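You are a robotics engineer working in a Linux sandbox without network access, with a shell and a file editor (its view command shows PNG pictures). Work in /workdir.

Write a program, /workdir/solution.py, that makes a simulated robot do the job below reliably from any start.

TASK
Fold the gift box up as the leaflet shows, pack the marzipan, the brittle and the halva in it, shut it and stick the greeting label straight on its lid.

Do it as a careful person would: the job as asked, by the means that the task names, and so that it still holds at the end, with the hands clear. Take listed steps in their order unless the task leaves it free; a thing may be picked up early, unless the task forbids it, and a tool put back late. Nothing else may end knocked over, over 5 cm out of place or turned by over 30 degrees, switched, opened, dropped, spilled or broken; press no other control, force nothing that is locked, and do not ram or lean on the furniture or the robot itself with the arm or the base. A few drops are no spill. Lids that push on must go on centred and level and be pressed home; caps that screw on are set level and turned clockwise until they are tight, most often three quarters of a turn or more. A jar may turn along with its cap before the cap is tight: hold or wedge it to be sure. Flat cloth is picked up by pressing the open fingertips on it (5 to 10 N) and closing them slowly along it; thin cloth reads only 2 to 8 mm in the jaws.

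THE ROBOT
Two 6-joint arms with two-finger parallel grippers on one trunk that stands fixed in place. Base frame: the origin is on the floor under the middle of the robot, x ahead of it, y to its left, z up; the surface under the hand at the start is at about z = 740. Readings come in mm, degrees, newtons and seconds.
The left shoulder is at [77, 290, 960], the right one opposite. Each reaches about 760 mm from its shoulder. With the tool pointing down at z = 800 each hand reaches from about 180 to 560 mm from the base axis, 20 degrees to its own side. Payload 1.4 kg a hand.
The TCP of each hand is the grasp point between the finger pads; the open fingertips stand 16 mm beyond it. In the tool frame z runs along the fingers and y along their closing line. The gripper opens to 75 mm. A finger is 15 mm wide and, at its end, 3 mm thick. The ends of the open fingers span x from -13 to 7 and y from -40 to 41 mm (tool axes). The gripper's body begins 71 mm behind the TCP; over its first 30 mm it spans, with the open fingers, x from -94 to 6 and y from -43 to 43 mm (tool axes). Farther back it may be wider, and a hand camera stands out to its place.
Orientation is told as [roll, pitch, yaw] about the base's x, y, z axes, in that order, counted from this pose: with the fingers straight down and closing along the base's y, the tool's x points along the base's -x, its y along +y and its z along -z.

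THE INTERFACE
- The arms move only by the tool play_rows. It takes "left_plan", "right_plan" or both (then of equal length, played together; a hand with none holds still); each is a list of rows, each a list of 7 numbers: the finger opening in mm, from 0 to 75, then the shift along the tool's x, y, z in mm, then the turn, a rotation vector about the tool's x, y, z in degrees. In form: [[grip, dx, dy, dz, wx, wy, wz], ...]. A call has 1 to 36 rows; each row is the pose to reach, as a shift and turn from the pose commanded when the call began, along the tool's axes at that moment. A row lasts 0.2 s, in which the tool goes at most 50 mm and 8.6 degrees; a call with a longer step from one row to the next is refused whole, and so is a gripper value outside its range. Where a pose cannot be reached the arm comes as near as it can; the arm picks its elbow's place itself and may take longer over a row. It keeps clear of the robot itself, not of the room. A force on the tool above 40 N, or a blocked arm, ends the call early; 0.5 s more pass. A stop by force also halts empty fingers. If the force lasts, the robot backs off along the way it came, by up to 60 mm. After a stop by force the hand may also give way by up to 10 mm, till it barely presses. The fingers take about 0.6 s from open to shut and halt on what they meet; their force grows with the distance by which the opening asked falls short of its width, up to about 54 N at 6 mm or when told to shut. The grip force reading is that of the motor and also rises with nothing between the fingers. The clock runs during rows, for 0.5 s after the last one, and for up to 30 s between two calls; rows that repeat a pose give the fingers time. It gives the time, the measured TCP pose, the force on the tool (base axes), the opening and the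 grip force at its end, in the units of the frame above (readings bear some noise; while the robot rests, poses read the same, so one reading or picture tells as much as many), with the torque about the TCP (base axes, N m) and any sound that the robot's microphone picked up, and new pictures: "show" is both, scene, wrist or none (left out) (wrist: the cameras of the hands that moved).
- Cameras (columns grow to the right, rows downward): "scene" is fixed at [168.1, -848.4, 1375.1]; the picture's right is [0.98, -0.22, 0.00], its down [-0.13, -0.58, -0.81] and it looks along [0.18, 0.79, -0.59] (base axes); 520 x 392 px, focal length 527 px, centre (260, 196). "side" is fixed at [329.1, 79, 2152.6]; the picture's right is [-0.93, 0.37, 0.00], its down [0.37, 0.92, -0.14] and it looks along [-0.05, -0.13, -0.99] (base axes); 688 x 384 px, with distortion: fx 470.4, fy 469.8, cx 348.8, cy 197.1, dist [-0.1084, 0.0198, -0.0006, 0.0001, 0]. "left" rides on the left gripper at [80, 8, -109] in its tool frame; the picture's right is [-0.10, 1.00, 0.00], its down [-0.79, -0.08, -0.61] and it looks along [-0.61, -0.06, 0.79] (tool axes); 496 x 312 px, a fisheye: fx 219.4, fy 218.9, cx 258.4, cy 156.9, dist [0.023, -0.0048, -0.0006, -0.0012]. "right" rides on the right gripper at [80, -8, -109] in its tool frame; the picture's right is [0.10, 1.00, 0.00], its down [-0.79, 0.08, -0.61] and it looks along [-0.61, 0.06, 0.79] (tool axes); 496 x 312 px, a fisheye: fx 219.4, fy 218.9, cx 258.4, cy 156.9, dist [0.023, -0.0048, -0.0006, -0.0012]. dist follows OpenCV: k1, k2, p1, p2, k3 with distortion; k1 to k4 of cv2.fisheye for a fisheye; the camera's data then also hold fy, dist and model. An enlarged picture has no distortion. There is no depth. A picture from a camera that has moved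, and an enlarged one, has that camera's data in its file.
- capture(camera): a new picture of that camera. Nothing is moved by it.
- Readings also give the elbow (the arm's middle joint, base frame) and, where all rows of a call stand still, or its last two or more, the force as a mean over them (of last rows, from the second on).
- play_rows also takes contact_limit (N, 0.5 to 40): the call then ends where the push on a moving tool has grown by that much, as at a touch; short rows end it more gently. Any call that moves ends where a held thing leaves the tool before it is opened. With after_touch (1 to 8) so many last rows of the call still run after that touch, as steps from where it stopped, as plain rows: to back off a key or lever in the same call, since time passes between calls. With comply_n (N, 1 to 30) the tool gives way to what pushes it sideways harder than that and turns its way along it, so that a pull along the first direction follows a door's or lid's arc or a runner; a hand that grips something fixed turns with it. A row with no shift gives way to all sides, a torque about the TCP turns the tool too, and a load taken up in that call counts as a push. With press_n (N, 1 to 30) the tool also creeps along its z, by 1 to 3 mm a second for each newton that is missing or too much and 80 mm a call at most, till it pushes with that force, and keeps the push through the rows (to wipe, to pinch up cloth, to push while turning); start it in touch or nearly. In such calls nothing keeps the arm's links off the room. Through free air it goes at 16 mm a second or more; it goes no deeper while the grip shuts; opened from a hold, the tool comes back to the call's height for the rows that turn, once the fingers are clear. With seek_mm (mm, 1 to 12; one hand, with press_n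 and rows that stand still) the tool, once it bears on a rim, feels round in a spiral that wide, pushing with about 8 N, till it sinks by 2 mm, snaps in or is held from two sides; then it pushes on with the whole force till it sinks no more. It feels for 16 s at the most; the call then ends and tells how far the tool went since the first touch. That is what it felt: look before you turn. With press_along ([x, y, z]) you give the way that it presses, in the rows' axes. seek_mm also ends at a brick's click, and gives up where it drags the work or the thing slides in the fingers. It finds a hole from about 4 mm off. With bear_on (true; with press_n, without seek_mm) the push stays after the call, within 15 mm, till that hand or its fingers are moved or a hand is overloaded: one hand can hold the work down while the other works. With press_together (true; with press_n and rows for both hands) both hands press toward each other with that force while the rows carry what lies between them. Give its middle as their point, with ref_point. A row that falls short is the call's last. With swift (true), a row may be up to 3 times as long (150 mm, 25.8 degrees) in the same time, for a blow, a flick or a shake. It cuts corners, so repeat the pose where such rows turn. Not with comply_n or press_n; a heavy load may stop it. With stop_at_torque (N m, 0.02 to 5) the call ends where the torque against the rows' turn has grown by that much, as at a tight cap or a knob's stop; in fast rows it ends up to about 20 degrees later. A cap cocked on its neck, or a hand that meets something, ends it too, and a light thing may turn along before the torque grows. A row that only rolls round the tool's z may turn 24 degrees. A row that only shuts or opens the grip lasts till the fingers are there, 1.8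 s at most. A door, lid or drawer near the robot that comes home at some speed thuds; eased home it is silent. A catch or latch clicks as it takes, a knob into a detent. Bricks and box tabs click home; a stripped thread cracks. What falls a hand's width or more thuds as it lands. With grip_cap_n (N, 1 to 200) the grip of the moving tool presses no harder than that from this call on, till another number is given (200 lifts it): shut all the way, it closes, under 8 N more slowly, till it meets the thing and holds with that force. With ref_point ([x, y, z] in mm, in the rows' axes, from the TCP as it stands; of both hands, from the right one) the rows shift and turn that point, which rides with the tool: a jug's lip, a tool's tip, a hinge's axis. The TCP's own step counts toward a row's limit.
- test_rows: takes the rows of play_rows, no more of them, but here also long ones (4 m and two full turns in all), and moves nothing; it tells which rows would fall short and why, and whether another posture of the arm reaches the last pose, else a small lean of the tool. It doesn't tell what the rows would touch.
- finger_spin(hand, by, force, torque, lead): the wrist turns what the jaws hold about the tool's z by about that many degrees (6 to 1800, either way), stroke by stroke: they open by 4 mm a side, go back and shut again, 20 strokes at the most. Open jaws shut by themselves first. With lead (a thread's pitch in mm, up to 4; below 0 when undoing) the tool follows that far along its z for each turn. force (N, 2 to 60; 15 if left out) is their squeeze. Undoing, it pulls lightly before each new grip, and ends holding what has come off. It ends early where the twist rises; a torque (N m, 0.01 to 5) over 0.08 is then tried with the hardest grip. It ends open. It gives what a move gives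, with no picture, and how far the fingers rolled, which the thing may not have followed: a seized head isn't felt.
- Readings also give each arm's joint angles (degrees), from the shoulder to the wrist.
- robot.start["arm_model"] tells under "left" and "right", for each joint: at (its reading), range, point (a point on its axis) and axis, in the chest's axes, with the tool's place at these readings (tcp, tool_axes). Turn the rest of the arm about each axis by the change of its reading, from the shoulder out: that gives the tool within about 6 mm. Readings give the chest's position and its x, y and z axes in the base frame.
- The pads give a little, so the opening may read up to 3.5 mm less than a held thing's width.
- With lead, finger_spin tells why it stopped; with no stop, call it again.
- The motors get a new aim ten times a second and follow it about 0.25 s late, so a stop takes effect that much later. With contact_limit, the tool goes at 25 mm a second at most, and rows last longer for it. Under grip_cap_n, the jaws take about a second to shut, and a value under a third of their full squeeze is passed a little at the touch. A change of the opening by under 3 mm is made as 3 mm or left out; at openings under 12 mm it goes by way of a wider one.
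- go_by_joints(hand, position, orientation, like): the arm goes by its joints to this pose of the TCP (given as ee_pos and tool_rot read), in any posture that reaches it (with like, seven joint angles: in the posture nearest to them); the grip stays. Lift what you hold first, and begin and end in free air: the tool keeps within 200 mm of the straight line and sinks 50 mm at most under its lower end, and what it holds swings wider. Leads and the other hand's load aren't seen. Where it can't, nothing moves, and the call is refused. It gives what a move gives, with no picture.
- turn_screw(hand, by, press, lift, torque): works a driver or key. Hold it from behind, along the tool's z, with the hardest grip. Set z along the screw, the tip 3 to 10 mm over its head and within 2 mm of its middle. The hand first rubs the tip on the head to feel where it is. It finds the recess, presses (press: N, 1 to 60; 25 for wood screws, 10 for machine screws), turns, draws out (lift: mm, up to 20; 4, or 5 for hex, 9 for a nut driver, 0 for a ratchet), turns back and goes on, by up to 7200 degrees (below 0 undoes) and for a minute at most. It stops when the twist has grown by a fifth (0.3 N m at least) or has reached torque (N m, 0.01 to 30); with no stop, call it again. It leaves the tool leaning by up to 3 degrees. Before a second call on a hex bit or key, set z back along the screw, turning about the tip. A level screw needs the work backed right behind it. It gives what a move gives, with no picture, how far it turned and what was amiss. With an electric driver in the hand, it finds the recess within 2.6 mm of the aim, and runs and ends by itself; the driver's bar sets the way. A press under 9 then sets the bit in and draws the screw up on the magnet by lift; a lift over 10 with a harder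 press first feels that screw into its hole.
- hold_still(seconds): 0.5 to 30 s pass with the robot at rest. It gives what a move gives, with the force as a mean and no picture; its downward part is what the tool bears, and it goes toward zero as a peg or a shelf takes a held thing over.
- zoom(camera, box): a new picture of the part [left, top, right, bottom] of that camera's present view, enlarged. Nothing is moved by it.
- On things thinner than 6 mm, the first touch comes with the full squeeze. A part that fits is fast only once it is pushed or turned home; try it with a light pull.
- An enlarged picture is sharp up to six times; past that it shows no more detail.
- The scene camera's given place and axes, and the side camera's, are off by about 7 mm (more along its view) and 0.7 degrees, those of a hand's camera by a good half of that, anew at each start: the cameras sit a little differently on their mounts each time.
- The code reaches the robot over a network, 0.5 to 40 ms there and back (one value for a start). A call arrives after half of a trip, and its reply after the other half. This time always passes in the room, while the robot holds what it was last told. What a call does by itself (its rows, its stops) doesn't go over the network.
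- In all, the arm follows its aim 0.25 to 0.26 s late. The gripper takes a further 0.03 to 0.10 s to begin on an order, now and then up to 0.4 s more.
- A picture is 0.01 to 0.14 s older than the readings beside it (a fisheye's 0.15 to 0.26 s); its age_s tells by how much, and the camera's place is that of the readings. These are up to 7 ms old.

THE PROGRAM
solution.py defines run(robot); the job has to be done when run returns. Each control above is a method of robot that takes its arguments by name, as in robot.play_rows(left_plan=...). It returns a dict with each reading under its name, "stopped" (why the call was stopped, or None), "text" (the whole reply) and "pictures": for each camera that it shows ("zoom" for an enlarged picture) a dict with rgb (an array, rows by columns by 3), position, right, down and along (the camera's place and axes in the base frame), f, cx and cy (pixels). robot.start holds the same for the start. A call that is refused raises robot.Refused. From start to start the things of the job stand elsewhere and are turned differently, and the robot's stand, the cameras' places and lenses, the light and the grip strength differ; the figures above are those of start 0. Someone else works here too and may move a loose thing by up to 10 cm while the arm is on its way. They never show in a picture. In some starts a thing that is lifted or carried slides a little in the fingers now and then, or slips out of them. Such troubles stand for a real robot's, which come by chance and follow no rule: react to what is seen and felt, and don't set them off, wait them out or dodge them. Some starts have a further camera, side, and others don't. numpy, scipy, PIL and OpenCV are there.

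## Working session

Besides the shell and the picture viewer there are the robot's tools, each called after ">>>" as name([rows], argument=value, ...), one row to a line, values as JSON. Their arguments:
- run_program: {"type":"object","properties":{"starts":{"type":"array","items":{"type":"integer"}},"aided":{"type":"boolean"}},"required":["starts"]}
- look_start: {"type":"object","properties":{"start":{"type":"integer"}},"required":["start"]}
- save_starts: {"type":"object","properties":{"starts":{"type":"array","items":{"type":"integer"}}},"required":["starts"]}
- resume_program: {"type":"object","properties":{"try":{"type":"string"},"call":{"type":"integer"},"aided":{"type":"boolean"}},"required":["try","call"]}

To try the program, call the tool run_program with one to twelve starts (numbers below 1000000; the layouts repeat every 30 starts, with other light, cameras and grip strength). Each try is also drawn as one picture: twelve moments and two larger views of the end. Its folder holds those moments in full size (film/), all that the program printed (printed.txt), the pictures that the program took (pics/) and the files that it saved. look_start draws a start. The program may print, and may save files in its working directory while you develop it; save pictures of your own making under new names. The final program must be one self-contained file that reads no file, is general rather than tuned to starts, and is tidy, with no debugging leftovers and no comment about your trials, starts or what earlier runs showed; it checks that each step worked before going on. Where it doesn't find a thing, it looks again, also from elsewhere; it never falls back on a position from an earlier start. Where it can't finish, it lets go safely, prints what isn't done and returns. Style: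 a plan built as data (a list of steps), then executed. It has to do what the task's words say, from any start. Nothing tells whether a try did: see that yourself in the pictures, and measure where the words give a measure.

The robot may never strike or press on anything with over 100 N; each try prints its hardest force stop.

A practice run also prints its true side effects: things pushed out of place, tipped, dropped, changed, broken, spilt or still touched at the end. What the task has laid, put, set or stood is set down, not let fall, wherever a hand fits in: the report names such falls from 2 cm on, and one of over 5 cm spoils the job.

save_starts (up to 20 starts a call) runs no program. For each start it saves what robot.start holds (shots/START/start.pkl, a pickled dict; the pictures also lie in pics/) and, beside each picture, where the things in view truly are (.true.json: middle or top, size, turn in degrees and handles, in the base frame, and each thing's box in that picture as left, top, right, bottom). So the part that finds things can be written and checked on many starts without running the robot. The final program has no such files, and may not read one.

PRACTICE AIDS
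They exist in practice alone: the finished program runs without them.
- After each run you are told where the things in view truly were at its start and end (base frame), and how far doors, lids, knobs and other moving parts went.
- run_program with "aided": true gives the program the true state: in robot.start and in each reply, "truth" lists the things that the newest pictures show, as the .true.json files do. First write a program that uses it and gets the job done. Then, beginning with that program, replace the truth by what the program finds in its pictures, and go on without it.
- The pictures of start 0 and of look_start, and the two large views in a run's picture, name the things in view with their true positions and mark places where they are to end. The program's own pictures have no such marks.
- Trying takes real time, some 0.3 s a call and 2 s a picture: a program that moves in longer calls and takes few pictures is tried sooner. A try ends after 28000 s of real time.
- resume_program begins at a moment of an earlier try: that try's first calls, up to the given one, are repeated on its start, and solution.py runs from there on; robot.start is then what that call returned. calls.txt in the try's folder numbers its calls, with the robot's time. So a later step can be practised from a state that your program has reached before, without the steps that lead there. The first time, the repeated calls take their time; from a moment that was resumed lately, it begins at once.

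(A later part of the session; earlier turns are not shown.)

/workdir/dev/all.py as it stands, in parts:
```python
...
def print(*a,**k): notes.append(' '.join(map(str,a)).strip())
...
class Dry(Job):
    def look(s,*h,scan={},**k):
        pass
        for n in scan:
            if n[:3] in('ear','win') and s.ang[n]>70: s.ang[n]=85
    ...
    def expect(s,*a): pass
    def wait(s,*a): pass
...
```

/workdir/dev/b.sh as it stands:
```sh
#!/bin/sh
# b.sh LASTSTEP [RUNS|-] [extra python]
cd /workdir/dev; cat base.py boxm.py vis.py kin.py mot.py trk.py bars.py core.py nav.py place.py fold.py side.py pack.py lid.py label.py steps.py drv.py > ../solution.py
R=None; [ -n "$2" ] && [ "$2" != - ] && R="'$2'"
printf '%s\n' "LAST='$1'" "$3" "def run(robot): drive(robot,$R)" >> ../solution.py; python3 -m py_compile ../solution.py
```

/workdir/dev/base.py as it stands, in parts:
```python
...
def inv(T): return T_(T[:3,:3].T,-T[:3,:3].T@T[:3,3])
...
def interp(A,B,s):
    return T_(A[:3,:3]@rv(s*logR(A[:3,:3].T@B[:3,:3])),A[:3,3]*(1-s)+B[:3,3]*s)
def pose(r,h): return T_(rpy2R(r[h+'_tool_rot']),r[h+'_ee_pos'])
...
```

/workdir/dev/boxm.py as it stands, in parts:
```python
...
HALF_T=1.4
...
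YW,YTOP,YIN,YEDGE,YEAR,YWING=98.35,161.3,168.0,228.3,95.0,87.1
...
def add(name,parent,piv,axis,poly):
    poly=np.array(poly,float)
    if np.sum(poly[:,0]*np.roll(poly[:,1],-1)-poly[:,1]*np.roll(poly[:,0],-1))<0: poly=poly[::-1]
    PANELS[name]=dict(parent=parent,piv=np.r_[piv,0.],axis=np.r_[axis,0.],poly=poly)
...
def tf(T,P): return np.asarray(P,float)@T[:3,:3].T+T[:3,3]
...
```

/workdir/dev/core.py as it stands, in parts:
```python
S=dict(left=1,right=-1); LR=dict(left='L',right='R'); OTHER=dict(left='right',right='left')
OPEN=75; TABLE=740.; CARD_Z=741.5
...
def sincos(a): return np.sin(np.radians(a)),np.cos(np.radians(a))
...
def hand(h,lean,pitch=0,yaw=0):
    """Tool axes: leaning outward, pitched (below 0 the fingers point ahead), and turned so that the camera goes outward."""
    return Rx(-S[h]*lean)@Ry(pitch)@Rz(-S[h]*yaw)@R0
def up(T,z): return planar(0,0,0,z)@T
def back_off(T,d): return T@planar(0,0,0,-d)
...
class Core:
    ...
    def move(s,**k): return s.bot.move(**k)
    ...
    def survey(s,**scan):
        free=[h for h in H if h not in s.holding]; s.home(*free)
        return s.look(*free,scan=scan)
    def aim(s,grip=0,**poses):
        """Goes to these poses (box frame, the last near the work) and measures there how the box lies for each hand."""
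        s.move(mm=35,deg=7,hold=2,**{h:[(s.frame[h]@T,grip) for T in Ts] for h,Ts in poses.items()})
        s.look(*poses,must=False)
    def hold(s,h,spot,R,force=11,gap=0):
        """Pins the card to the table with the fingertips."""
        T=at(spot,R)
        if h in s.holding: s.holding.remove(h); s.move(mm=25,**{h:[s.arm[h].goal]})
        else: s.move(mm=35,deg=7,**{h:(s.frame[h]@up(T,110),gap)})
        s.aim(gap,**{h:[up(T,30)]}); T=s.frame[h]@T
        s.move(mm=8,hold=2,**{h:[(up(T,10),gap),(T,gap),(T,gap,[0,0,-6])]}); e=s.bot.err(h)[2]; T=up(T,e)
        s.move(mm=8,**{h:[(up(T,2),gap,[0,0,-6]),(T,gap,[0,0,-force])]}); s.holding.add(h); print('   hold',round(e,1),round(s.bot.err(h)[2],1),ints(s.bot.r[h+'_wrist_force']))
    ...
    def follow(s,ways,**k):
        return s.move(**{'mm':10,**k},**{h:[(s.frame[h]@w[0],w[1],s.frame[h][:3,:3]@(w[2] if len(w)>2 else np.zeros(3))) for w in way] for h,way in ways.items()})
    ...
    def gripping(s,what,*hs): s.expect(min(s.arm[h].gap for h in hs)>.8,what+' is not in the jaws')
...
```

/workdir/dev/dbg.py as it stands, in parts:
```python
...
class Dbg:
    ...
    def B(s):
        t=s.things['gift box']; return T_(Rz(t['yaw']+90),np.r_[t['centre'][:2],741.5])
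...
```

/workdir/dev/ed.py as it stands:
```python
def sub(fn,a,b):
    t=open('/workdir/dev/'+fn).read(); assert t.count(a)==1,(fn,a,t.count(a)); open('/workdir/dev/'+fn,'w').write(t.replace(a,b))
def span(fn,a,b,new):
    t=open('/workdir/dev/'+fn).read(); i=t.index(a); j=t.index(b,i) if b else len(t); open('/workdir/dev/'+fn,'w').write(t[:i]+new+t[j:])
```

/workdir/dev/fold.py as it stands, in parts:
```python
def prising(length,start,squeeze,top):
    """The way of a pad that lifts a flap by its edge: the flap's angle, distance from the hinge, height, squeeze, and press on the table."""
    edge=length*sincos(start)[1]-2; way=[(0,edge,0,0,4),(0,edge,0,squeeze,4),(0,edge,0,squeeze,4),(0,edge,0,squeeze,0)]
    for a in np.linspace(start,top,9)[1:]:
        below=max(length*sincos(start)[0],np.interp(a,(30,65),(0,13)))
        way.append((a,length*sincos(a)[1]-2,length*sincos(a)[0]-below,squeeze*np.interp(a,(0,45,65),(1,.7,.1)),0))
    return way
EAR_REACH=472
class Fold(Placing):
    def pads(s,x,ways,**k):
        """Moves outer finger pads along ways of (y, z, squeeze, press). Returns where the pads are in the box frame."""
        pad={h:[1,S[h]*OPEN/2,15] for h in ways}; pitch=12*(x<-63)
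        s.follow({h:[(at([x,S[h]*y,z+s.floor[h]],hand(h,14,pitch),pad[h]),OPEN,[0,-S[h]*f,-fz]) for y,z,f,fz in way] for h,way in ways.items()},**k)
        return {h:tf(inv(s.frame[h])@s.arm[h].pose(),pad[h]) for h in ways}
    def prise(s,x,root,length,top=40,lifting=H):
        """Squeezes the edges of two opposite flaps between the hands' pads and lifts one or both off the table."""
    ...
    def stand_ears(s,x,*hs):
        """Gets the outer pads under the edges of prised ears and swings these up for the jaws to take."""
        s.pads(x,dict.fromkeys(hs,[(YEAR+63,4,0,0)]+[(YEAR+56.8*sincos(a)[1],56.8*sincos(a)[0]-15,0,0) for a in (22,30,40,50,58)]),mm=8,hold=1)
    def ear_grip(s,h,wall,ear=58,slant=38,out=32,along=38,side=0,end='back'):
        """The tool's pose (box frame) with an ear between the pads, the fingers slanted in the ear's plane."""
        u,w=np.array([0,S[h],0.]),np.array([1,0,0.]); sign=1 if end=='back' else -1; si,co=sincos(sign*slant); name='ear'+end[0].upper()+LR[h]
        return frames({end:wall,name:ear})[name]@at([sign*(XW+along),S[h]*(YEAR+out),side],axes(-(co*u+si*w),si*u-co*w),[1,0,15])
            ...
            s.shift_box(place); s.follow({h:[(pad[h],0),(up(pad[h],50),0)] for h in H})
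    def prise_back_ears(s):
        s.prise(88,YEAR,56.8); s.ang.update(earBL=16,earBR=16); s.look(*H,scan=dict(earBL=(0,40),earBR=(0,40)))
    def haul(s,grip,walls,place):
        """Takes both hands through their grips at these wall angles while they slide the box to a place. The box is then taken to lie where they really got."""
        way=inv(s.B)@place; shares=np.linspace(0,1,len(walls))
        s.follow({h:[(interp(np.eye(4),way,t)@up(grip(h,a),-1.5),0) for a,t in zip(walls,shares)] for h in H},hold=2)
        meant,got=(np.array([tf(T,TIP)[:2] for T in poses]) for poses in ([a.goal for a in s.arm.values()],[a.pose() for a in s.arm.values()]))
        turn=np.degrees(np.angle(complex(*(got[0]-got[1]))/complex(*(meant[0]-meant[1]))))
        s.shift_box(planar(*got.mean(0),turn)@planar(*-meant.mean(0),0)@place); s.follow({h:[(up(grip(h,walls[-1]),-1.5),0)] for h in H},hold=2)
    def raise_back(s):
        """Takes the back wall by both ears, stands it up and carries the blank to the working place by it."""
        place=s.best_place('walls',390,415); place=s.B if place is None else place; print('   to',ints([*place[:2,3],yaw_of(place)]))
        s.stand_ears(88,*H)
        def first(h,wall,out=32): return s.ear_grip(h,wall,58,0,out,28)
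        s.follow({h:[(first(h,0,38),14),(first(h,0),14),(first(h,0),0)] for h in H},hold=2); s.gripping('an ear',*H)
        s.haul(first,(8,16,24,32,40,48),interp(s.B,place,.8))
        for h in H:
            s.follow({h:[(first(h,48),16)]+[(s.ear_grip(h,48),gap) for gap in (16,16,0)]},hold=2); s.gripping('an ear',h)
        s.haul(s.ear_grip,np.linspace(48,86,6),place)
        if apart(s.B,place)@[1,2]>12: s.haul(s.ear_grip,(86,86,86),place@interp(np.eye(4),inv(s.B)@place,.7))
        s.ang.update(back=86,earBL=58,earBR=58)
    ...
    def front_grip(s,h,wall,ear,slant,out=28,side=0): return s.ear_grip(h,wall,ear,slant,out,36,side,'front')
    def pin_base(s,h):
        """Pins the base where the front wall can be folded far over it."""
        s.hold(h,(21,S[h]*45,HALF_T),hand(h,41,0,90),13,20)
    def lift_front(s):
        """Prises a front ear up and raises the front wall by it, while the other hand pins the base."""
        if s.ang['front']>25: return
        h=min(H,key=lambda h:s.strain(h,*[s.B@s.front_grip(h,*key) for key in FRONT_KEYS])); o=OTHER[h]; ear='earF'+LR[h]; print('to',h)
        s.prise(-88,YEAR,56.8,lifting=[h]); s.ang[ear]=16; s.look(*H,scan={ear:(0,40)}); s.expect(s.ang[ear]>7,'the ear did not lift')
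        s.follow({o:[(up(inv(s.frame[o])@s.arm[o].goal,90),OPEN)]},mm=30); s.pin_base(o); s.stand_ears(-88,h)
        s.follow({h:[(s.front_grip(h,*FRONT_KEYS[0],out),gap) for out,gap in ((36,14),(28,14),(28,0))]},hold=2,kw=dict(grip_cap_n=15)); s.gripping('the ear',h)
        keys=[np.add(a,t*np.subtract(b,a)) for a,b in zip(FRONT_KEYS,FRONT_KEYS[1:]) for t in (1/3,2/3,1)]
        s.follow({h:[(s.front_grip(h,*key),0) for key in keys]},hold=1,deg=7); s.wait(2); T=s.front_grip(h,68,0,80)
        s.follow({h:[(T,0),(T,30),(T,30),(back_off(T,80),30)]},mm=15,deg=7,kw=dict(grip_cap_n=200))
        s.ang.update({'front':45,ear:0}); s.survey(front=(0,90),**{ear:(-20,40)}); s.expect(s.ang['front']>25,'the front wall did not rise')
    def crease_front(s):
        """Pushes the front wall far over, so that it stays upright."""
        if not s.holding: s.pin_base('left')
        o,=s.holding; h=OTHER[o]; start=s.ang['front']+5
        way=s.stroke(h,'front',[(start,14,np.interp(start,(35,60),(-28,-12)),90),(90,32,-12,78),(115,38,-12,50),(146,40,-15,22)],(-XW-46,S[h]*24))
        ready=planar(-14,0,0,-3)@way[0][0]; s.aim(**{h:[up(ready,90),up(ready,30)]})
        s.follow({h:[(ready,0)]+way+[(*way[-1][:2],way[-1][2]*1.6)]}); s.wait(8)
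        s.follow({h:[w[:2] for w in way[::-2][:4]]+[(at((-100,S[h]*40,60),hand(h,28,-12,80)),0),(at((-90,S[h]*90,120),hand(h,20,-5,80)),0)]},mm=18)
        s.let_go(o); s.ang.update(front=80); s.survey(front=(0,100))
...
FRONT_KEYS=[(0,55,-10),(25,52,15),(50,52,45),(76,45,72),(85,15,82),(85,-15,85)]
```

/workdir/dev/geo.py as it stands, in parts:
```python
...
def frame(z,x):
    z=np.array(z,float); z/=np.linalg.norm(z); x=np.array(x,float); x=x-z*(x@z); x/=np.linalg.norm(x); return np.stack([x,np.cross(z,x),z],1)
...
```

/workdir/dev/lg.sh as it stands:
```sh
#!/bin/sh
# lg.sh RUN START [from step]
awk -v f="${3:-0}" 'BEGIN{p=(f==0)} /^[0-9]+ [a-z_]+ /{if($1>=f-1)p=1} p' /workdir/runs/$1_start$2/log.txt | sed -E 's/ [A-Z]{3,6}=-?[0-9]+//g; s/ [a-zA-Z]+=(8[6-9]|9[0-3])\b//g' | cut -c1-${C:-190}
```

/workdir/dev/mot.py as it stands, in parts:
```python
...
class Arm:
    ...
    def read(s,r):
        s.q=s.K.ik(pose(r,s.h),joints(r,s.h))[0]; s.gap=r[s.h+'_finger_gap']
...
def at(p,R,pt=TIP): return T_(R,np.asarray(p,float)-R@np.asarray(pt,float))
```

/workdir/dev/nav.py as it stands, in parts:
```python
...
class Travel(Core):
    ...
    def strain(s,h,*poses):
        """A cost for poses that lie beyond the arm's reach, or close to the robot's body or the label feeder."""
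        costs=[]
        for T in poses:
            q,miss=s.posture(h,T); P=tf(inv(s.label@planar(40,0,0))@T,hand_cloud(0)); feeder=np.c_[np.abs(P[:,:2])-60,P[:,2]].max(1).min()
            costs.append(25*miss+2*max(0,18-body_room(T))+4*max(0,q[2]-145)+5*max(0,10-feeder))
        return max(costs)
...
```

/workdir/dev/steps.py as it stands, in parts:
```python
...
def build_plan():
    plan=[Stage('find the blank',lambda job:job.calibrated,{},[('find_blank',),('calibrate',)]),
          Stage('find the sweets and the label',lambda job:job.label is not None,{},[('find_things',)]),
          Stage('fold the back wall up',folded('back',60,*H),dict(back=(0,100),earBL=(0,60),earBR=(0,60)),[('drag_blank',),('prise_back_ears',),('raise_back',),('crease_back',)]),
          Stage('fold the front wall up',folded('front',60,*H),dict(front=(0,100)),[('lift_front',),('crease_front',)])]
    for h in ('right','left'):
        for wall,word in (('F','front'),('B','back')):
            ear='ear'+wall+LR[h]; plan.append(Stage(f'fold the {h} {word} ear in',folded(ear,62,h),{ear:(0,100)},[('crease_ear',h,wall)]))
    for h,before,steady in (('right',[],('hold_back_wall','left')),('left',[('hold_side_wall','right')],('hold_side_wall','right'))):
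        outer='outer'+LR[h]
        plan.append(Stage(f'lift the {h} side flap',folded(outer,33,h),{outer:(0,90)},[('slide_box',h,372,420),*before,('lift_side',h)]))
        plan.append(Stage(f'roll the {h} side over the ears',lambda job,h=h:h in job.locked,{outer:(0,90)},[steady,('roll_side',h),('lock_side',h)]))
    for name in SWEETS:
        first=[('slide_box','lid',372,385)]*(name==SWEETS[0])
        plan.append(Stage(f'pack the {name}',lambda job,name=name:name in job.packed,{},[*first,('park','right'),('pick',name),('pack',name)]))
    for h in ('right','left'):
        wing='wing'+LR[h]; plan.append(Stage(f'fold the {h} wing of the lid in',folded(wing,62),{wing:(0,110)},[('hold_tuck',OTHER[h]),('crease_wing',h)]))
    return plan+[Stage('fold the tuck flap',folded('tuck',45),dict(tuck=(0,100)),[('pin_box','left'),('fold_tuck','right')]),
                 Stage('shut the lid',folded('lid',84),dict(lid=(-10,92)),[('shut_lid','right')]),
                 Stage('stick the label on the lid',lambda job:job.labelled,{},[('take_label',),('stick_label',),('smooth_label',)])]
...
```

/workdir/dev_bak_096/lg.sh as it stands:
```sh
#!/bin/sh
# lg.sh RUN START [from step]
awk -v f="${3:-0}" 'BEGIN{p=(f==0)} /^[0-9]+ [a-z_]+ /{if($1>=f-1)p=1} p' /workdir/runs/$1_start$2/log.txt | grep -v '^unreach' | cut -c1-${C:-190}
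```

>>> run_program(starts=[4,9,12,28,0,6], aided=true)

```text
start 4: the program ran to its end; ended at 201 s after 114 calls; force stops 0; side effects: eid box left back ear is still touched; picture: runs/127_start4/film.png
truly, at the start (base frame, mm): gift box middle [397.0, -82.0, 741.0], turned -120.0 degrees; marzipan middle [347.0, 191.0, 757.0], turned -75.0 degrees; gift box inside top [401.0, -84.0, 743.0], turned -120.0 degrees; brittle middle [425.0, 217.0, 756.0], turned -71.0 degrees; halva middle [503.0, 244.0, 757.0], turned -67.0 degrees; greeting label middle [511.0, -388.0, 815.0], turned -97.0 degrees; sweets board middle [425.0, 217.0, 744.0], turned -71.0 degrees; gift box left front ear middle [380.0, 70.0, 741.0], turned to -0.0 degrees (shut 90.0, open 0.0); gift box left inner wall middle [498.0, 90.0, 741.0], turned to 0.0 degrees (shut 90.0, open 0.0); gift box left wall top middle [480.0, 60.0, 741.0], turned to 0.0 degrees (shut 90.0, open 0.0); gift box left outer wall middle [463.0, 30.0, 741.0], turned to 0.0 degrees (shut 90.0, open 0.0); gift box front wall middle [317.0, -35.0, 741.0], turned to 0.0 degrees (shut 90.0, open 0.0); gift box right inner wall middle [297.0, -254.0, 741.0], turned to 0.0 degrees (shut 90.0, open 0.0); gift box left back ear middle [538.0, -23.0, 741.0], turned to 0.0 degrees (shut 90.0, open 0.0); gift box right wall top middle [314.0, -224.0, 741.0], turned to 0.0 degrees (shut 90.0, open 0.0); label feeder middle [551.0, -392.0, 777.0], turned -97.0 degrees
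truly, at the end (base frame, mm): gift box middle [397.0, -120.0, 741.0], turned -70.0 degrees; marzipan middle [347.0, 191.0, 757.0], turned -75.0 degrees; gift box inside top [401.0, -118.0, 743.0], turned -70.0 degrees; brittle middle [425.0, 217.0, 756.0], turned -71.0 degrees; halva middle [503.0, 244.0, 757.0], turned -67.0 degrees; greeting label middle [511.0, -388.0, 815.0], turned -97.0 degrees; gift box left back ear middle [398.0, -4.0, 773.0], turned to 59.9 degrees (shut 90.0, open 0.0); gift box right back ear middle [484.0, -215.0, 773.0], turned to 31.0 degrees (shut 90.0, open 0.0); gift box right lid wing middle [503.0, -199.0, 865.0], turned to -1.0 degrees (shut 90.0, open 0.0); gift box left outer wall middle [353.0, 3.0, 742.0], turned to 0.4 degrees (shut 90.0, open 0.0); gift box left lid wing middle [428.0, 9.0, 865.0], turned to -1.2 degrees (shut 90.0, open 0.0); gift box left wall top middle [341.0, 35.0, 742.0], turned to 0.3 degrees (shut 90.0, open 0.0); gift box right outer wall middle [441.0, -242.0, 742.0], turned to 0.2 degrees (shut 90.0, open 0.0); gift box right wall top middle [452.0, -275.0, 742.0], turned to 0.1 degrees (shut 90.0, open 0.0); gift box left inner wall middle [330.0, 68.0, 742.0], turned to 0.2 degrees (shut 90.0, open 0.0); gift box right inner wall middle [464.0, -307.0, 742.0], turned to 0.1 degrees (shut 90.0, open 0.0)
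truly, parts that move: gift box left front ear turns from 90 (shut) to 0 (open) degrees: -0 at the start, -0 to 0.3 on the way, 0.3 at the end; gift box left inner wall turns from 90 (shut) to 0 (open) degrees: 0 at the start, 0 to 0.3 on the way, 0.2 at the end; gift box left wall top turns from 90 (shut) to 0 (open) degrees: 0 at the start, 0 to 0.3 on the way, 0.3 at the end; gift box left outer wall turns from 90 (shut) to 0 (open) degrees: 0 at the start, 0 to 1 on the way, 0.4 at the end; gift box front wall turns from 90 (shut) to 0 (open) degrees: 0 at the start, 0 to 0 on the way, 0 at the end; gift box right inner wall turns from 90 (shut) to 0 (open) degrees: 0 at the start, 0 to 0.1 on the way, 0.1 at the end; gift box left back ear turns from 90 (shut) to 0 (open) degrees: 0 at the start, -0.1 to 64.2 on the way, 59.9 at the end; gift box right wall top turns from 90 (shut) to 0 (open) degrees: 0 at the start, 0 to 0.2 on the way, 0.1 at the end
END 12recover 114 ['6crease_back@69', '11crease_back@111']

start 9: the program ran to its end; ended at 232 s after 121 calls; force stops 0; side effects: eid box is still touched; picture: runs/127_start9/film.png
truly, at the start (base frame, mm): gift box middle [295.0, -152.0, 741.0], turned -67.0 degrees; marzipan middle [382.0, 201.0, 757.0], turned 37.0 degrees; gift box inside top [299.0, -150.0, 743.0], turned -67.0 degrees; brittle middle [328.0, 263.0, 756.0], turned 41.0 degrees; halva middle [275.0, 325.0, 757.0], turned 45.0 degrees; greeting label middle [431.0, -374.0, 815.0], turned -119.0 degrees; gift box back wall middle [381.0, -116.0, 741.0], turned to -0.0 degrees (shut 90.0, open 0.0); gift box right back ear middle [427.0, -229.0, 741.0], turned to 0.0 degrees (shut 90.0, open 0.0); gift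 box right outer wall middle [345.0, -271.0, 741.0], turned to 0.0 degrees (shut 90.0, open 0.0); gift box lid middle [465.0, -80.0, 741.0], turned to -0.0 degrees (shut 90.0, open 0.0); gift box right wall top middle [359.0, -304.0, 741.0], turned to 0.0 degrees (shut 90.0, open 0.0); gift box front wall middle [210.0, -187.0, 741.0], turned to 0.0 degrees (shut 90.0, open 0.0); gift box right lid wing middle [509.0, -182.0, 741.0], turned to 0.0 degrees (shut 90.0, open 0.0); gift box left back ear middle [333.0, -3.0, 741.0], turned to 0.0 degrees (shut 90.0, open 0.0); gift box right front ear middle [258.0, -300.0, 741.0], turned to -0.0 degrees (shut 90.0, open 0.0); gift box left inner wall middle [218.0, 32.0, 741.0], turned to 0.0 degrees (shut 90.0, open 0.0)
truly, at the end (base frame, mm): gift box middle [380.0, -84.0, 741.0], turned -98.0 degrees; marzipan middle [411.0, 224.0, 757.0], turned 47.0 degrees; gift box inside top [384.0, -84.0, 743.0], turned -98.0 degrees; brittle middle [348.0, 276.0, 756.0], turned 51.0 degrees; halva middle [284.0, 328.0, 757.0], turned 56.0 degrees; greeting label middle [431.0, -374.0, 815.0], turned -119.0 degrees; gift box back wall middle [451.0, -94.0, 772.0], turned to 71.6 degrees (shut 90.0, open 0.0); gift box left outer wall middle [398.0, 45.0, 742.0], turned to 0.7 degrees (shut 90.0, open 0.0); gift box left back ear middle [461.0, 28.0, 772.0], turned to 13.1 degrees (shut 90.0, open 0.0); gift box left wall top middle [403.0, 80.0, 742.0], turned to 1.0 degrees (shut 90.0, open 0.0); gift box front wall middle [289.0, -71.0, 750.0], turned to 15.1 degrees (shut 90.0, open 0.0); gift box left front ear middle [307.0, 50.0, 749.0], turned to 0.0 degrees (shut 90.0, open 0.0); gift box lid middle [479.0, -98.0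, 858.0], turned to -0.3 degrees (shut 90.0, open 0.0); gift box right lid wing middle [465.0, -207.0, 859.0], turned to -1.0 degrees (shut 90.0, open 0.0); gift box left lid wing middle [495.0, 12.0, 859.0], turned to 0.2 degrees (shut 90.0, open 0.0); gift box left inner wall middle [407.0, 114.0, 744.0], turned to 1.0 degrees (shut 90.0, open 0.0)
truly, parts that move: gift box back wall turns from 90 (shut) to 0 (open) degrees: -0 at the start, -0.1 to 137.4 on the way, 71.6 at the end; gift box right back ear turns from 90 (shut) to 0 (open) degrees: 0 at the start, -1.1 to 57.4 on the way, 6.6 at the end; gift box right outer wall turns from 90 (shut) to 0 (open) degrees: 0 at the start, -2.7 to 1.4 on the way, 0.1 at the end; gift box lid turns from 90 (shut) to 0 (open) degrees: -0 at the start, -0.3 to -0 on the way, -0.3 at the end; gift box right wall top turns from 90 (shut) to 0 (open) degrees: 0 at the start, -0.6 to 1 on the way, -0.1 at the end; gift box front wall turns from 90 (shut) to 0 (open) degrees: 0 at the start, 0 to 17.5 on the way, 15.1 at the end; gift box right lid wing turns from 90 (shut) to 0 (open) degrees: 0 at the start, -1.1 to 0.3 on the way, -1 at the end; gift box left back ear turns from 90 (shut) to 0 (open) degrees: 0 at the start, -2.9 to 61.4 on the way, 13.1 at the end
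END 10recover 121 ['7lift_front@86', '9lift_front@118']

start 12: the program ran to its end; ended at 251 s after 137 calls; force stops 0; side effects: eid box right front ear is still touched; picture: runs/127_start12/film.png
truly, at the start (base frame, mm): gift box middle [462.0, -98.0, 741.0], turned -119.0 degrees; marzipan middle [439.0, 326.0, 757.0], turned -134.0 degrees; gift box inside top [466.0, -100.0, 743.0], turned -119.0 degrees; brittle middle [501.0, 274.0, 756.0], turned -130.0 degrees; halva middle [564.0, 221.0, 757.0], turned -126.0 degrees; greeting label middle [551.0, -481.0, 815.0], turned -109.0 degrees; gift box right front ear middle [323.0, -160.0, 741.0], turned to -0.0 degrees (shut 90.0, open 0.0); gift box front wall middle [381.0, -53.0, 741.0], turned to 0.0 degrees (shut 90.0, open 0.0); gift box right outer wall middle [399.0, -212.0, 741.0], turned to 0.0 degrees (shut 90.0, open 0.0); gift box right wall top middle [382.0, -242.0, 741.0], turned to 0.0 degrees (shut 90.0, open 0.0); gift box right inner wall middle [365.0, -272.0, 741.0], turned to 0.0 degrees (shut 90.0, open 0.0); gift box right back ear middle [483.0, -250.0, 741.0], turned to 0.0 degrees (shut 90.0, open 0.0); gift box left front ear middle [442.0, 53.0, 741.0], turned to -0.0 degrees (shut 90.0, open 0.0); gift box back wall middle [544.0, -144.0, 741.0], turned to -0.0 degrees (shut 90.0, open 0.0); gift box left outer wall middle [526.0, 15.0, 741.0], turned to 0.0 degrees (shut 90.0, open 0.0); gift box left wall top middle [543.0, 45.0, 741.0], turned to 0.0 degrees (shut 90.0, open 0.0)
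truly, at the end (base frame, mm): gift box middle [393.0, -66.0, 741.0], turned -96.0 degrees; marzipan middle [439.0, 326.0, 757.0], turned -134.0 degrees; gift box inside top [397.0, -66.0, 743.0], turned -96.0 degrees; brittle middle [501.0, 274.0, 756.0], turned -130.0 degrees; halva middle [564.0, 221.0, 757.0], turned -126.0 degrees; greeting label middle [551.0, -481.0, 815.0], turned -109.0 degrees; gift box right front ear middle [295.0, -174.0, 765.0], turned to 32.9 degrees (shut 90.0, open 0.0); gift box left front ear middle [317.0, 66.0, 751.0], turned to 0.9 degrees (shut 90.0, open 0.0); gift box left wall top middle [411.0, 98.0, 742.0], turned to 0.7 degrees (shut 90.0, open 0.0); gift box right outer wall middle [379.0, -195.0, 742.0], turned to 0.1 degrees (shut 90.0, open 0.0); gift box left outer wall middle [407.0, 63.0, 742.0], turned to 0.2 degrees (shut 90.0, open 0.0); gift box left inner wall middle [415.0, 132.0, 743.0], turned to 0.4 degrees (shut 90.0, open 0.0); gift box front wall middle [302.0, -56.0, 751.0], turned to 16.9 degrees (shut 90.0, open 0.0); gift box right wall top middle [375.0, -230.0, 742.0], turned to 0.6 degrees (shut 90.0, open 0.0); gift box right inner wall middle [371.0, -264.0, 742.0], turned to 0.7 degrees (shut 90.0, open 0.0); gift box left back ear middle [472.0, 48.0, 772.0], turned to 13.2 degrees (shut 90.0, open 0.0)
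truly, parts that move: gift box right front ear turns from 90 (shut) to 0 (open) degrees: -0 at the start, -0 to 56.8 on the way, 32.9 at the end; gift box front wall turns from 90 (shut) to 0 (open) degrees: 0 at the start, -0.3 to 23.7 on the way, 16.9 at the end; gift box right outer wall turns from 90 (shut) to 0 (open) degrees: 0 at the start, 0 to 2.4 on the way, 0.1 at the end; gift box right wall top turns from 90 (shut) to 0 (open) degrees: 0 at the start, 0 to 1 on the way, 0.6 at the end; gift box right inner wall turns from 90 (shut) to 0 (open) degrees: 0 at the start, 0 to 1.3 on the way, 0.7 at the end; gift box right back ear turns from 90 (shut) to 0 (open) degrees: 0 at the start, 0 to 60.3 on the way, 6.6 at the end; gift box left front ear turns from 90 (shut) to 0 (open) degrees: -0 at the start, -0 to 14.9 on the way, 0.9 at the end; gift box back wall turns from 90 (shut) to 0 (open) degrees: -0 at the start, -0 to 137.9 on the way, 73.9 at the end
END 10recover 137 ['7lift_front@117', '9lift_front@134']

start 28: the program ran to its end; ended at 229 s after 124 calls; force stops 0; side effects: none; picture: runs/127_start28/film.png
truly, at the start (base frame, mm): gift box middle [329.0, 10.0, 741.0], turned -86.0 degrees; marzipan middle [450.0, 361.0, 757.0], turned -63.0 degrees; gift box inside top [333.0, 10.0, 743.0], turned -86.0 degrees; brittle middle [520.0, 404.0, 756.0], turned -59.0 degrees; halva middle [590.0, 446.0, 757.0], turned -55.0 degrees; greeting label middle [449.0, -299.0, 815.0], turned -61.0 degrees; gift box front wall middle [237.0, 4.0, 741.0], turned to -0.0 degrees (shut 90.0, open 0.0); gift box right front ear middle [246.0, -118.0, 741.0], turned to -0.0 degrees (shut 90.0, open 0.0); gift box right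 outer wall middle [338.0, -120.0, 741.0], turned to 0.0 degrees (shut 90.0, open 0.0); gift box right wall top middle [341.0, -154.0, 741.0], turned to 0.0 degrees (shut 90.0, open 0.0); gift box right inner wall middle [343.0, -189.0, 741.0], turned to 0.0 degrees (shut 90.0, open 0.0); gift box back wall middle [422.0, 16.0, 741.0], turned to -0.0 degrees (shut 90.0, open 0.0); gift box right back ear middle [429.0, -106.0, 741.0], turned to 0.0 degrees (shut 90.0, open 0.0); gift box left front ear middle [229.0, 126.0, 741.0], turned to -0.0 degrees (shut 90.0, open 0.0); gift box left outer wall middle [320.0, 140.0, 741.0], turned to 0.0 degrees (shut 90.0, open 0.0); gift box left wall top middle [318.0, 174.0, 741.0], turned to 0.0 degrees (shut 90.0, open 0.0)
truly, at the end (base frame, mm): gift box middle [388.0, 41.0, 741.0], turned -89.0 degrees; marzipan middle [450.0, 361.0, 757.0], turned -63.0 degrees; brittle middle [520.0, 404.0, 756.0], turned -59.0 degrees; halva middle [590.0, 446.0, 757.0], turned -55.0 degrees; greeting label middle [449.0, -299.0, 815.0], turned -61.0 degrees; gift box right front ear middle [305.0, -78.0, 767.0], turned to 37.5 degrees (shut 90.0, open 0.0); gift box left front ear middle [295.0, 161.0, 751.0], turned to 0.2 degrees (shut 90.0, open 0.0); gift box left wall top middle [385.0, 206.0, 742.0], turned to 0.5 degrees (shut 90.0, open 0.0); gift box right outer wall middle [391.0, -89.0, 742.0], turned to 0.1 degrees (shut 90.0, open 0.0); gift box left outer wall middle [385.0, 171.0, 742.0], turned to 0.6 degrees (shut 90.0, open 0.0); gift box left inner wall middle [384.0, 240.0, 743.0], turned to 0.7 degrees (shut 90.0, open 0.0); gift box front wall middle [297.0, 39.0, 751.0], turned to 18.4 degrees (shut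 90.0, open 0.0); gift box right wall top middle [391.0, -124.0, 742.0], turned to 0.5 degrees (shut 90.0, open 0.0); gift box right inner wall middle [392.0, -158.0, 742.0], turned to 0.3 degrees (shut 90.0, open 0.0); gift box right back ear middle [456.0, -80.0, 772.0], turned to 11.8 degrees (shut 90.0, open 0.0); gift box left back ear middle [455.0, 164.0, 771.0], turned to 4.2 degrees (shut 90.0, open 0.0)
truly, parts that move: gift box front wall turns from 90 (shut) to 0 (open) degrees: -0 at the start, -0 to 24.3 on the way, 18.4 at the end; gift box right front ear turns from 90 (shut) to 0 (open) degrees: -0 at the start, -0 to 70.5 on the way, 37.5 at the end; gift box right outer wall turns from 90 (shut) to 0 (open) degrees: 0 at the start, -0.2 to 4.4 on the way, 0.1 at the end; gift box right wall top turns from 90 (shut) to 0 (open) degrees: 0 at the start, 0 to 0.5 on the way, 0.5 at the end; gift box right inner wall turns from 90 (shut) to 0 (open) degrees: 0 at the start, 0 to 0.3 on the way, 0.3 at the end; gift box back wall turns from 90 (shut) to 0 (open) degrees: -0 at the start, -0 to 138.7 on the way, 73.6 at the end; gift box right back ear turns from 90 (shut) to 0 (open) degrees: 0 at the start, -5.9 to 62.5 on the way, 11.8 at the end; gift box left front ear turns from 90 (shut) to 0 (open) degrees: -0 at the start, -0 to 8.2 on the way, 0.2 at the end
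END 10recover 124 ['7lift_front@104', '9lift_front@121']

start 0: the program ran to its end; ended at 224 s after 120 calls; force stops 0; side effects: eid box right front ear is still touched; picture: runs/127_start0/film.png
truly, at the start (base frame, mm): gift box middle [288.0, -128.0, 741.0], turned -97.0 degrees; marzipan middle [240.0, 225.0, 757.0], turned -91.0 degrees; gift box inside top [292.0, -128.0, 743.0], turned -97.0 degrees; brittle middle [322.0, 230.0, 756.0], turned -87.0 degrees; halva middle [404.0, 234.0, 757.0], turned -83.0 degrees; greeting label middle [409.0, -408.0, 815.0], turned -119.0 degrees; gift box left inner wall middle [312.0, 70.0, 741.0], turned to 0.0 degrees (shut 90.0, open 0.0); gift box back wall middle [381.0, -139.0, 741.0], turned to -0.0 degrees (shut 90.0, open 0.0); sweets board middle [322.0, 230.0, 744.0], turned -87.0 degrees; gift box left wall top middle [308.0, 36.0, 741.0], turned to 0.0 degrees (shut 90.0, open 0.0); gift box front wall middle [196.0, -117.0, 741.0], turned to 0.0 degrees (shut 90.0, open 0.0); gift box left outer wall middle [304.0, 1.0, 741.0], turned to 0.0 degrees (shut 90.0, open 0.0); gift box left back ear middle [394.0, -17.0, 741.0], turned to 0.0 degrees (shut 90.0, open 0.0); gift box right outer wall middle [273.0, -257.0, 741.0], turned to 0.0 degrees (shut 90.0, open 0.0); gift box right back ear middle [365.0, -260.0, 741.0], turned to 0.0 degrees (shut 90.0, open 0.0); gift box left front ear middle [212.0, 5.0, 741.0], turned to -0.0 degrees (shut 90.0, open 0.0)
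truly, at the end (base frame, mm): gift box middle [407.0, -107.0, 743.0], turned -96.0 degrees; marzipan middle [240.0, 225.0, 757.0], turned -91.0 degrees; gift box inside top [411.0, -107.0, 744.0], turned -96.0 degrees; brittle middle [322.0, 230.0, 756.0], turned -87.0 degrees; halva middle [404.0, 234.0, 757.0], turned -83.0 degrees; greeting label middle [409.0, -408.0, 815.0], turned -119.0 degrees; gift box right front ear middle [309.0, -214.0, 769.0], turned to 37.7 degrees (shut 90.0, open 0.0); gift box left front ear middle [330.0, 25.0, 752.0], turned to 0.3 degrees (shut 90.0, open 0.0); gift box left wall top middle [425.0, 57.0, 744.0], turned to 0.8 degrees (shut 90.0, open 0.0); gift box left outer wall middle [421.0, 22.0, 743.0], turned to 0.4 degrees (shut 90.0, open 0.0); gift box left inner wall middle [429.0, 91.0, 744.0], turned to 0.3 degrees (shut 90.0, open 0.0); gift box front wall middle [316.0, -97.0, 752.0], turned to 13.0 degrees (shut 90.0, open 0.0); gift box right outer wall middle [393.0, -236.0, 743.0], turned to 0.2 degrees (shut 90.0, open 0.0); gift box right wall top middle [389.0, -271.0, 743.0], turned to 0.7 degrees (shut 90.0, open 0.0); gift box right inner wall middle [386.0, -305.0, 744.0], turned to 0.8 degrees (shut 90.0, open 0.0); gift box left back ear middle [485.0, 7.0, 772.0], turned to 15.3 degrees (shut 90.0, open 0.0)
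truly, parts that move: gift box left inner wall turns from 90 (shut) to 0 (open) degrees: 0 at the start, 0 to 0.4 on the way, 0.3 at the end; gift box back wall turns from 90 (shut) to 0 (open) degrees: -0 at the start, -0 to 137.8 on the way, 74 at the end; gift box left wall top turns from 90 (shut) to 0 (open) degrees: 0 at the start, 0 to 1.8 on the way, 0.8 at the end; gift box front wall turns from 90 (shut) to 0 (open) degrees: 0 at the start, 0 to 17.4 on the way, 13 at the end; gift box left outer wall turns from 90 (shut) to 0 (open) degrees: 0 at the start, 0 to 1.1 on the way, 0.4 at the end; gift box left back ear turns from 90 (shut) to 0 (open) degrees: 0 at the start, -1.7 to 61 on the way, 15.3 at the end; gift box right outer wall turns from 90 (shut) to 0 (open) degrees: 0 at the start, 0 to 1.6 on the way, 0.2 at the end; gift box right back ear turns from 90 (shut) to 0 (open) degrees: 0 at the start, 0 to 59.2 on the way, 6.9 at the end
END 10recover 120 ['7lift_front@100', '9lift_front@117']

start 6: the program ran to its end; ended at 198 s after 110 calls; force stops 0; side effects: none; picture: runs/127_start6/film.png
truly, at the start (base frame, mm): gift box middle [304.0, 100.0, 741.0], turned -58.0 degrees; marzipan middle [520.0, 433.0, 757.0], turned 88.0 degrees; gift box inside top [308.0, 102.0, 743.0], turned -58.0 degrees; brittle middle [438.0, 430.0, 756.0], turned 92.0 degrees; halva middle [356.0, 426.0, 757.0], turned 96.0 degrees; greeting label middle [412.0, -290.0, 815.0], turned -85.0 degrees; gift box front wall middle [226.0, 50.0, 741.0], turned to 0.0 degrees (shut 90.0, open 0.0); gift box right front ear middle [292.0, -53.0, 741.0], turned to -0.0 degrees (shut 90.0, open 0.0); gift box right outer wall middle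 [374.0, -10.0, 741.0], turned to 0.0 degrees (shut 90.0, open 0.0); gift box right wall top middle [392.0, -40.0, 741.0], turned to 0.0 degrees (shut 90.0, open 0.0); gift box right inner wall middle [411.0, -69.0, 741.0], turned to 0.0 degrees (shut 90.0, open 0.0); gift box back wall middle [383.0, 149.0, 741.0], turned to -0.0 degrees (shut 90.0, open 0.0); gift box right back ear middle [447.0, 45.0, 741.0], turned to 0.0 degrees (shut 90.0, open 0.0); gift box left front ear middle [161.0, 154.0, 741.0], turned to -0.0 degrees (shut 90.0, open 0.0); gift box left outer wall middle [235.0, 210.0, 741.0], turned to 0.0 degrees (shut 90.0, open 0.0); gift box left wall top middle [216.0, 239.0, 741.0], turned to 0.0 degrees (shut 90.0, open 0.0)
truly, at the end (base frame, mm): gift box middle [408.0, 44.0, 742.0], turned -85.0 degrees; marzipan middle [520.0, 433.0, 757.0], turned 88.0 degrees; gift box inside top [412.0, 45.0, 743.0], turned -85.0 degrees; brittle middle [438.0, 430.0, 756.0], turned 92.0 degrees; halva middle [356.0, 426.0, 757.0], turned 96.0 degrees; greeting label middle [412.0, -290.0, 815.0], turned -85.0 degrees; gift box right front ear middle [329.0, -86.0, 743.0], turned to 0.3 degrees (shut 90.0, open 0.0); gift box left front ear middle [306.0, 157.0, 742.0], turned to -0.7 degrees (shut 90.0, open 0.0); gift box left outer wall middle [396.0, 174.0, 742.0], turned to 0.6 degrees (shut 90.0, open 0.0); gift box left wall top middle [393.0, 208.0, 742.0], turned to 0.4 degrees (shut 90.0, open 0.0); gift box right outer wall middle [421.0, -85.0, 742.0], turned to 0.5 degrees (shut 90.0, open 0.0); gift box right wall top middle [424.0, -120.0, 742.0], turned to 1.1 degrees (shut 90.0, open 0.0); gift box left inner wall middle [390.0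, 243.0, 743.0], turned to 0.5 degrees (shut 90.0, open 0.0); gift box right inner wall middle [427.0, -154.0, 744.0], turned to 1.2 degrees (shut 90.0, open 0.0); gift box front wall middle [316.0, 36.0, 743.0], turned to 1.1 degrees (shut 90.0, open 0.0); gift box right back ear middle [486.0, -71.0, 772.0], turned to 11.7 degrees (shut 90.0, open 0.0)
truly, parts that move: gift box front wall turns from 90 (shut) to 0 (open) degrees: 0 at the start, 0 to 1.7 on the way, 1.1 at the end; gift box right front ear turns from 90 (shut) to 0 (open) degrees: -0 at the start, -4.7 to 4.2 on the way, 0.3 at the end; gift box right outer wall turns from 90 (shut) to 0 (open) degrees: 0 at the start, 0 to 5.4 on the way, 0.5 at the end; gift box right wall top turns from 90 (shut) to 0 (open) degrees: 0 at the start, 0 to 1.7 on the way, 1.1 at the end; gift box right inner wall turns from 90 (shut) to 0 (open) degrees: 0 at the start, 0 to 1.4 on the way, 1.2 at the end; gift box back wall turns from 90 (shut) to 0 (open) degrees: -0 at the start, -0.2 to 139.3 on the way, 139.3 at the end; gift box right back ear turns from 90 (shut) to 0 (open) degrees: 0 at the start, -5.1 to 61.4 on the way, 11.7 at the end; gift box left front ear turns from 90 (shut) to 0 (open) degrees: -0 at the start, -15.8 to 0.2 on the way, -0.7 at the end
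END 10recover 110 ['7lift_front@89', '9lift_front@107']
```

```bash
cd /workdir; for k in 4 9 12 28 0 6; do echo == $k; C=190 dev/lg.sh 127 $k 5; done
```

```text
== 4
4 prise_back_ears @ 57 301,-135,-11,0  earBL=15 earBR=18
   to 390,-110,20
5 raise_back @ 65 394,-105,13,1 earBL=63 earBR=52
to right
fold the back wall up: the ear is not in the jaws
7 recover @ 78 373,-134,24,0 earBL=34 earBR=31
   drag to 349,-112,30
8 drag_blank @ 90 352,-111,29,0 earBL=34 earBR=31
9 prise_back_ears @ 99 370,-104,31,0 earBL=34 earBR=31
   to 390,-110,20
unreachable right [ 505.5 -156.   781.6] [32.5 -1.  32.3] [  9.3  81.   23.   84.5  58.8 -26.5] 3.5488910195262897
10 raise_back @ 107 397,-120,20,0 earBL=60 earBR=55
to right
fold the back wall up: the ear is not in the jaws
== 9
4 prise_back_ears @ 47 277,-117,28,0  earBL=17 earBR=17
   to 390,-100,10
5 raise_back @ 55 382,-92,7,1 earBL=60 earBR=54
to left
   held 377,-90,5  earBL=-1 earBR=-1 e1,3,1 e-0,0,-2
   held 356,-97,3  back=137 earBL=-2 earFL=2 e-8,-3,0 e-2,-1,-2
6 crease_back @ 77 382,-95,3,0 earBL=13 earBR=7
to right
fold the front wall up: the ear did not lift
8 recover @ 95 382,-89,2,0 earBL=13 earBR=7
to right
   hold -0.1 -1.6 -6,5,20
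   HITCH stopped in row 20 (right hand): the held thing left the tool; the commanded pose is now the measured one 320,-215,792
fold the front wall up: the front wall did not rise
== 12
4 prise_back_ears @ 64 367,-56,-6,0  earBL=14 earBR=18
   to 390,-50,0
5 raise_back @ 72 396,-44,3,0 earBL=56 earBR=58
to left
   held 392,-46,4  earBL=-0 earBR=3 e-4,2,-0 e-0,0,-1
   held 374,-50,2  back=138 earBL=-2 earFL=0 e-5,-0,5 e1,-0,-2
6 crease_back @ 94 394,-47,1,0 earBL=13 earBR=6
to right
   hold 1.7 -2.0 -3,2,19
   HITCH stopped in row 22 (right hand): the held thing left the tool; the commanded pose is now the measured one 326,-173,791
fold the front wall up: the front wall did not rise
8 recover @ 125 390,-38,-7,0 earBL=13 earBR=7 earFR=21
to left
  look#16 lr 365 0.89 d-6,-3,-1 earFR=24(33)
fold the front wall up: the ear did not lift
== 28
4 prise_back_ears @ 49 319,32,10,0  earBL=16 earBR=15
   to 390,50,10
5 raise_back @ 59 397,50,14,1 earBL=53 earBR=60
to right
   held 386,57,11  earBL=10 earBR=0 e0,-1,-2 e-4,-1,0
   held 361,60,12  back=139 earBR=-6 earFR=5 e-1,-0,1 e-9,3,-4
6 crease_back @ 81 390,60,14,0 earBL=4 earBR=12
to right
   hold 1.6 -0.9 -6,5,22
   HITCH stopped in row 22 (right hand): the held thing left the tool; the commanded pose is now the measured one 350,-77,791
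fold the front wall up: the front wall did not rise
8 recover @ 112 381,64,0,0 earBL=4 earBR=12 earFR=24
to left
fold the front wall up: the ear did not lift
== 0
4 prise_back_ears @ 47 293,-96,5,0  earBL=16 earBR=17
   to 390,-100,0
5 raise_back @ 55 406,-87,-1,0 earBL=61 earBR=56
to left
   held 401,-87,1  earBL=1 earBR=2 e-2,3,-2 e0,1,-0
   held 388,-91,-1  back=138 earBL=-2 earFL=3 e-4,-2,5 e-2,-1,1
6 crease_back @ 77 411,-87,-2,0 earBL=15 earBR=7
to right
   hold -0.2 -1.9 -5,5,19
   HITCH stopped in row 20 (right hand): the held thing left the tool; the commanded pose is now the measured one 331,-217,793
fold the front wall up: the front wall did not rise
8 recover @ 108 406,-83,-11,0 earBL=15 earBR=7 earFR=23
to left
  look#14 lr 377 0.93 d-9,-7,-1 earFR=24(38)
fold the front wall up: the ear did not lift
== 6
4 prise_back_ears @ 50 286,80,27,0  earBL=18 earBR=16
   to 390,50,0
5 raise_back @ 58 405,50,3,0 earBL=55 earBR=60
to right
   held 400,54,1  earBL=16 earBR=-2 e1,-1,1 e-6,-1,-0
   held 383,58,4  back=139 earBR=-5 earFR=4 e-0,2,-1 e-7,3,3
6 crease_back @ 80 405,55,5,0 earBR=12
to left
fold the front wall up: the ear did not lift
8 recover @ 98 407,50,5,0 earBR=12
to left
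fold the front wall up: the ear did not lift
```

```bash
cd /workdir; cat > /tmp/e.py <<'EOF'
exec(open('/workdir/dev/ed.py').read())
span('fold.py','    def pads(s,x,ways','    def ear_grip(s','''    def pads(s,way,**k):
        """Moves both outer finger pads alike beside the back ears; way: (y, z, squeeze, press). Returns where the pads are in the box frame."""
        pad={h:[1,S[h]*OPEN/2,15] for h in H}
        s.follow({h:[(at([88,S[h]*y,z+s.floor[h]],hand(h,14),pad[h]),OPEN,[0,-S[h]*f,-fz]) for y,z,f,fz in way] for h in H},**k)
        return {h:tf(inv(s.frame[h])@s.arm[h].pose(),pad[h]) for h in H}
    def prise_back_ears(s):
        """Lifts the back ears off the table by squeezing their edges between the hands' pads."""
        edge=YEAR+EAR_SPAN; s.floor={h:0 for h in H}
        s.aim(OPEN,**{h:[at([88,S[h]*(edge+12),z],hand(h,14),[1,S[h]*OPEN/2,15]) for z in (90,28)] for h in H})
        p=s.pads([(edge+12,12,0,0),(edge+12,-1.5,0,0),(edge+12,-1.5,0,4)],hold=1); s.floor={h:p[h][2]+1.5 for h in H}
        if min(s.ang['earBL'],s.ang['earBR'])>10: return s.pads([(edge+12,20,0,0)],hold=2)
        s.pads([(edge-2,-1.5,0,4),(edge-2,-1.5,9,4)],mm=5,hold=1)
        arc=[(YEAR+EAR_SPAN*sincos(a)[1]-2,EAR_SPAN*sincos(a)[0]-3,9*(1-a/70),0) for a in (6,12,20,30,40)]
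        s.pads([(edge-2,-1.5,9,0)]+arc,mm=5,hold=10); s.pads([(arc[-1][0]+4,arc[-1][1]-6,0,0),(edge+12,20,0,0)],mm=12,hold=2)
        s.ang.update(earBL=16,earBR=16); s.look(*H,scan=dict(earBL=(0,40),earBR=(0,40)))
''')
span('fold.py','    def prise_back_ears(s):\n        s.prise','    def haul(s','')
sub('fold.py','''        s.stand_ears(88,*H)
''','''        s.pads([(YEAR+63,4,0,0)]+[(YEAR+EAR_SPAN*sincos(a)[1],EAR_SPAN*sincos(a)[0]-15,0,0) for a in (22,30,40,50,58)],mm=8,hold=1)
''')
sub('fold.py','EAR_REACH=472','EAR_REACH=472; EAR_SPAN=56.8')
span('fold.py','    def lift_front(s)','    def crease_front(s','''    def prise(s,h,x,root,length,start=0,top=68):
        """Gets a finger's pad against the edge of a flap and swings the flap up by it. Returns the height of the table as felt."""
        def pad(out,z,f=0,fz=0,lean=14): return at([x,S[h]*out,z],hand(h,lean,10*(x<-63)),[1,S[h]*20,15]),40,[0,-S[h]*f,-fz]
        beside=root+length+12; s.aim(40,**{h:[pad(beside,110)[0],pad(beside,30)[0]]})
        s.follow({h:[pad(beside,12),pad(beside,-1.5),pad(beside,-1.5,0,4)]},hold=1); floor=max(-3,tf(inv(s.frame[h])@s.arm[h].pose(),[1,S[h]*20,15])[2])
        s.expect(floor<8,'the finger does not get down beside the flap')
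        s.follow({h:[pad(root+r,floor+z,f,fz,np.interp(a,(8,30,45),(14,28,30))) for a,r,z,f,fz in prising(length,start,7,top)]},mm=6)
    def lift_front(s):
        """Prises a front ear up and raises the front wall by it, while the other hand pins the card."""
        if s.ang['front']>25: return
        h=min(H,key=lambda h:s.strain(h,*[s.B@s.front_grip(h,*key) for key in FRONT_KEYS])-3*s.ang['earF'+LR[h]]); o=OTHER[h]; ear='earF'+LR[h]; print('to',h)
        s.hold(o,(-88,S[o]*45,HALF_T),hand(o,26,0,90),15,30); s.prise(h,-88,YEAR,EAR_SPAN,max(0,s.ang[ear]-5),58)
        s.follow({h:[(s.front_grip(h,*FRONT_KEYS[0],out),gap) for out,gap in ((36,14),(28,14),(28,0))]},hold=2); s.gripping('the ear',h)
        s.ang[ear]=55; s.holding.add(h); s.pin_base(o); s.holding={o}
        keys=[np.add(a,t*np.subtract(b,a)) for a,b in zip(FRONT_KEYS,FRONT_KEYS[1:]) for t in (1/3,2/3,1)]
        s.follow({h:[(s.front_grip(h,*key),0) for key in keys]},hold=1,deg=7); s.wait(2); T=s.front_grip(h,68,0,80)
        s.follow({h:[(T,0),(T,30),(T,30),(back_off(T,80),30)]},mm=15,deg=7)
        s.ang.update({'front':45,ear:0}); s.survey(front=(0,90),**{ear:(-20,40)}); s.expect(s.ang['front']>25,'the front wall did not rise')
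''')
sub('core.py',"if h in s.holding: s.holding.remove(h); s.move(mm=25,**{h:[s.arm[h].goal]})","if h in s.holding: s.holding.remove(h); s.move(mm=25,**{h:[s.arm[h].goal,up(s.arm[h].goal,30)]})")
sub('steps.py',"dict(front=(0,100)),[('lift_front',)","dict(front=(0,100),earFL=(0,50),earFR=(0,50)),[('lift_front',)")
EOF
python3 /tmp/e.py; OMP_NUM_THREADS=1 BL=4 EL=2 python3 dev/all.py crease_front "[0,1,4,6]"; for i in 1 4 6; do L=6 python3 dev/tchk.py dry${i}_ lift_front crease_front; echo; done; dev/b.sh crease_front 127 'MAXT=0; WATCH=("front","earFL","earFR"); TSTEP="7"; TRACE=(3,"front","earFL","earFR")'
```

```text
0 288,-128,-7 D288,-98,3 >390,-90,5 >left >right | lift_front:rq156
1 379,-35,-3 >390,0,0 >right >right | lift_front:re4q156
4 397,-82,-30 D297,-132,-5 >390,-110,15 >right >right | raise_back:rF13 crease_back:rF0 crease_front:rq156
6 304,100,32 D284,80,27 >390,50,0 >right >left | crease_back:rF3 lift_front:lq160

lift_front: l rail/earBL=5@0(21,44,1); r f/earFR=0@0(-94,-110,26); 

lift_front: l rail/earBL=5@0(21,45,1); r f/earFR=0@0(-94,-110,26); 

lift_front: r wrist/tuck=1@0(21,-45,1); r rail/earBR=5@0(21,-45,1); r wrist/lid=2@0(21,-45,1); l f/earFL=0@0(-94,110,26); 
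```

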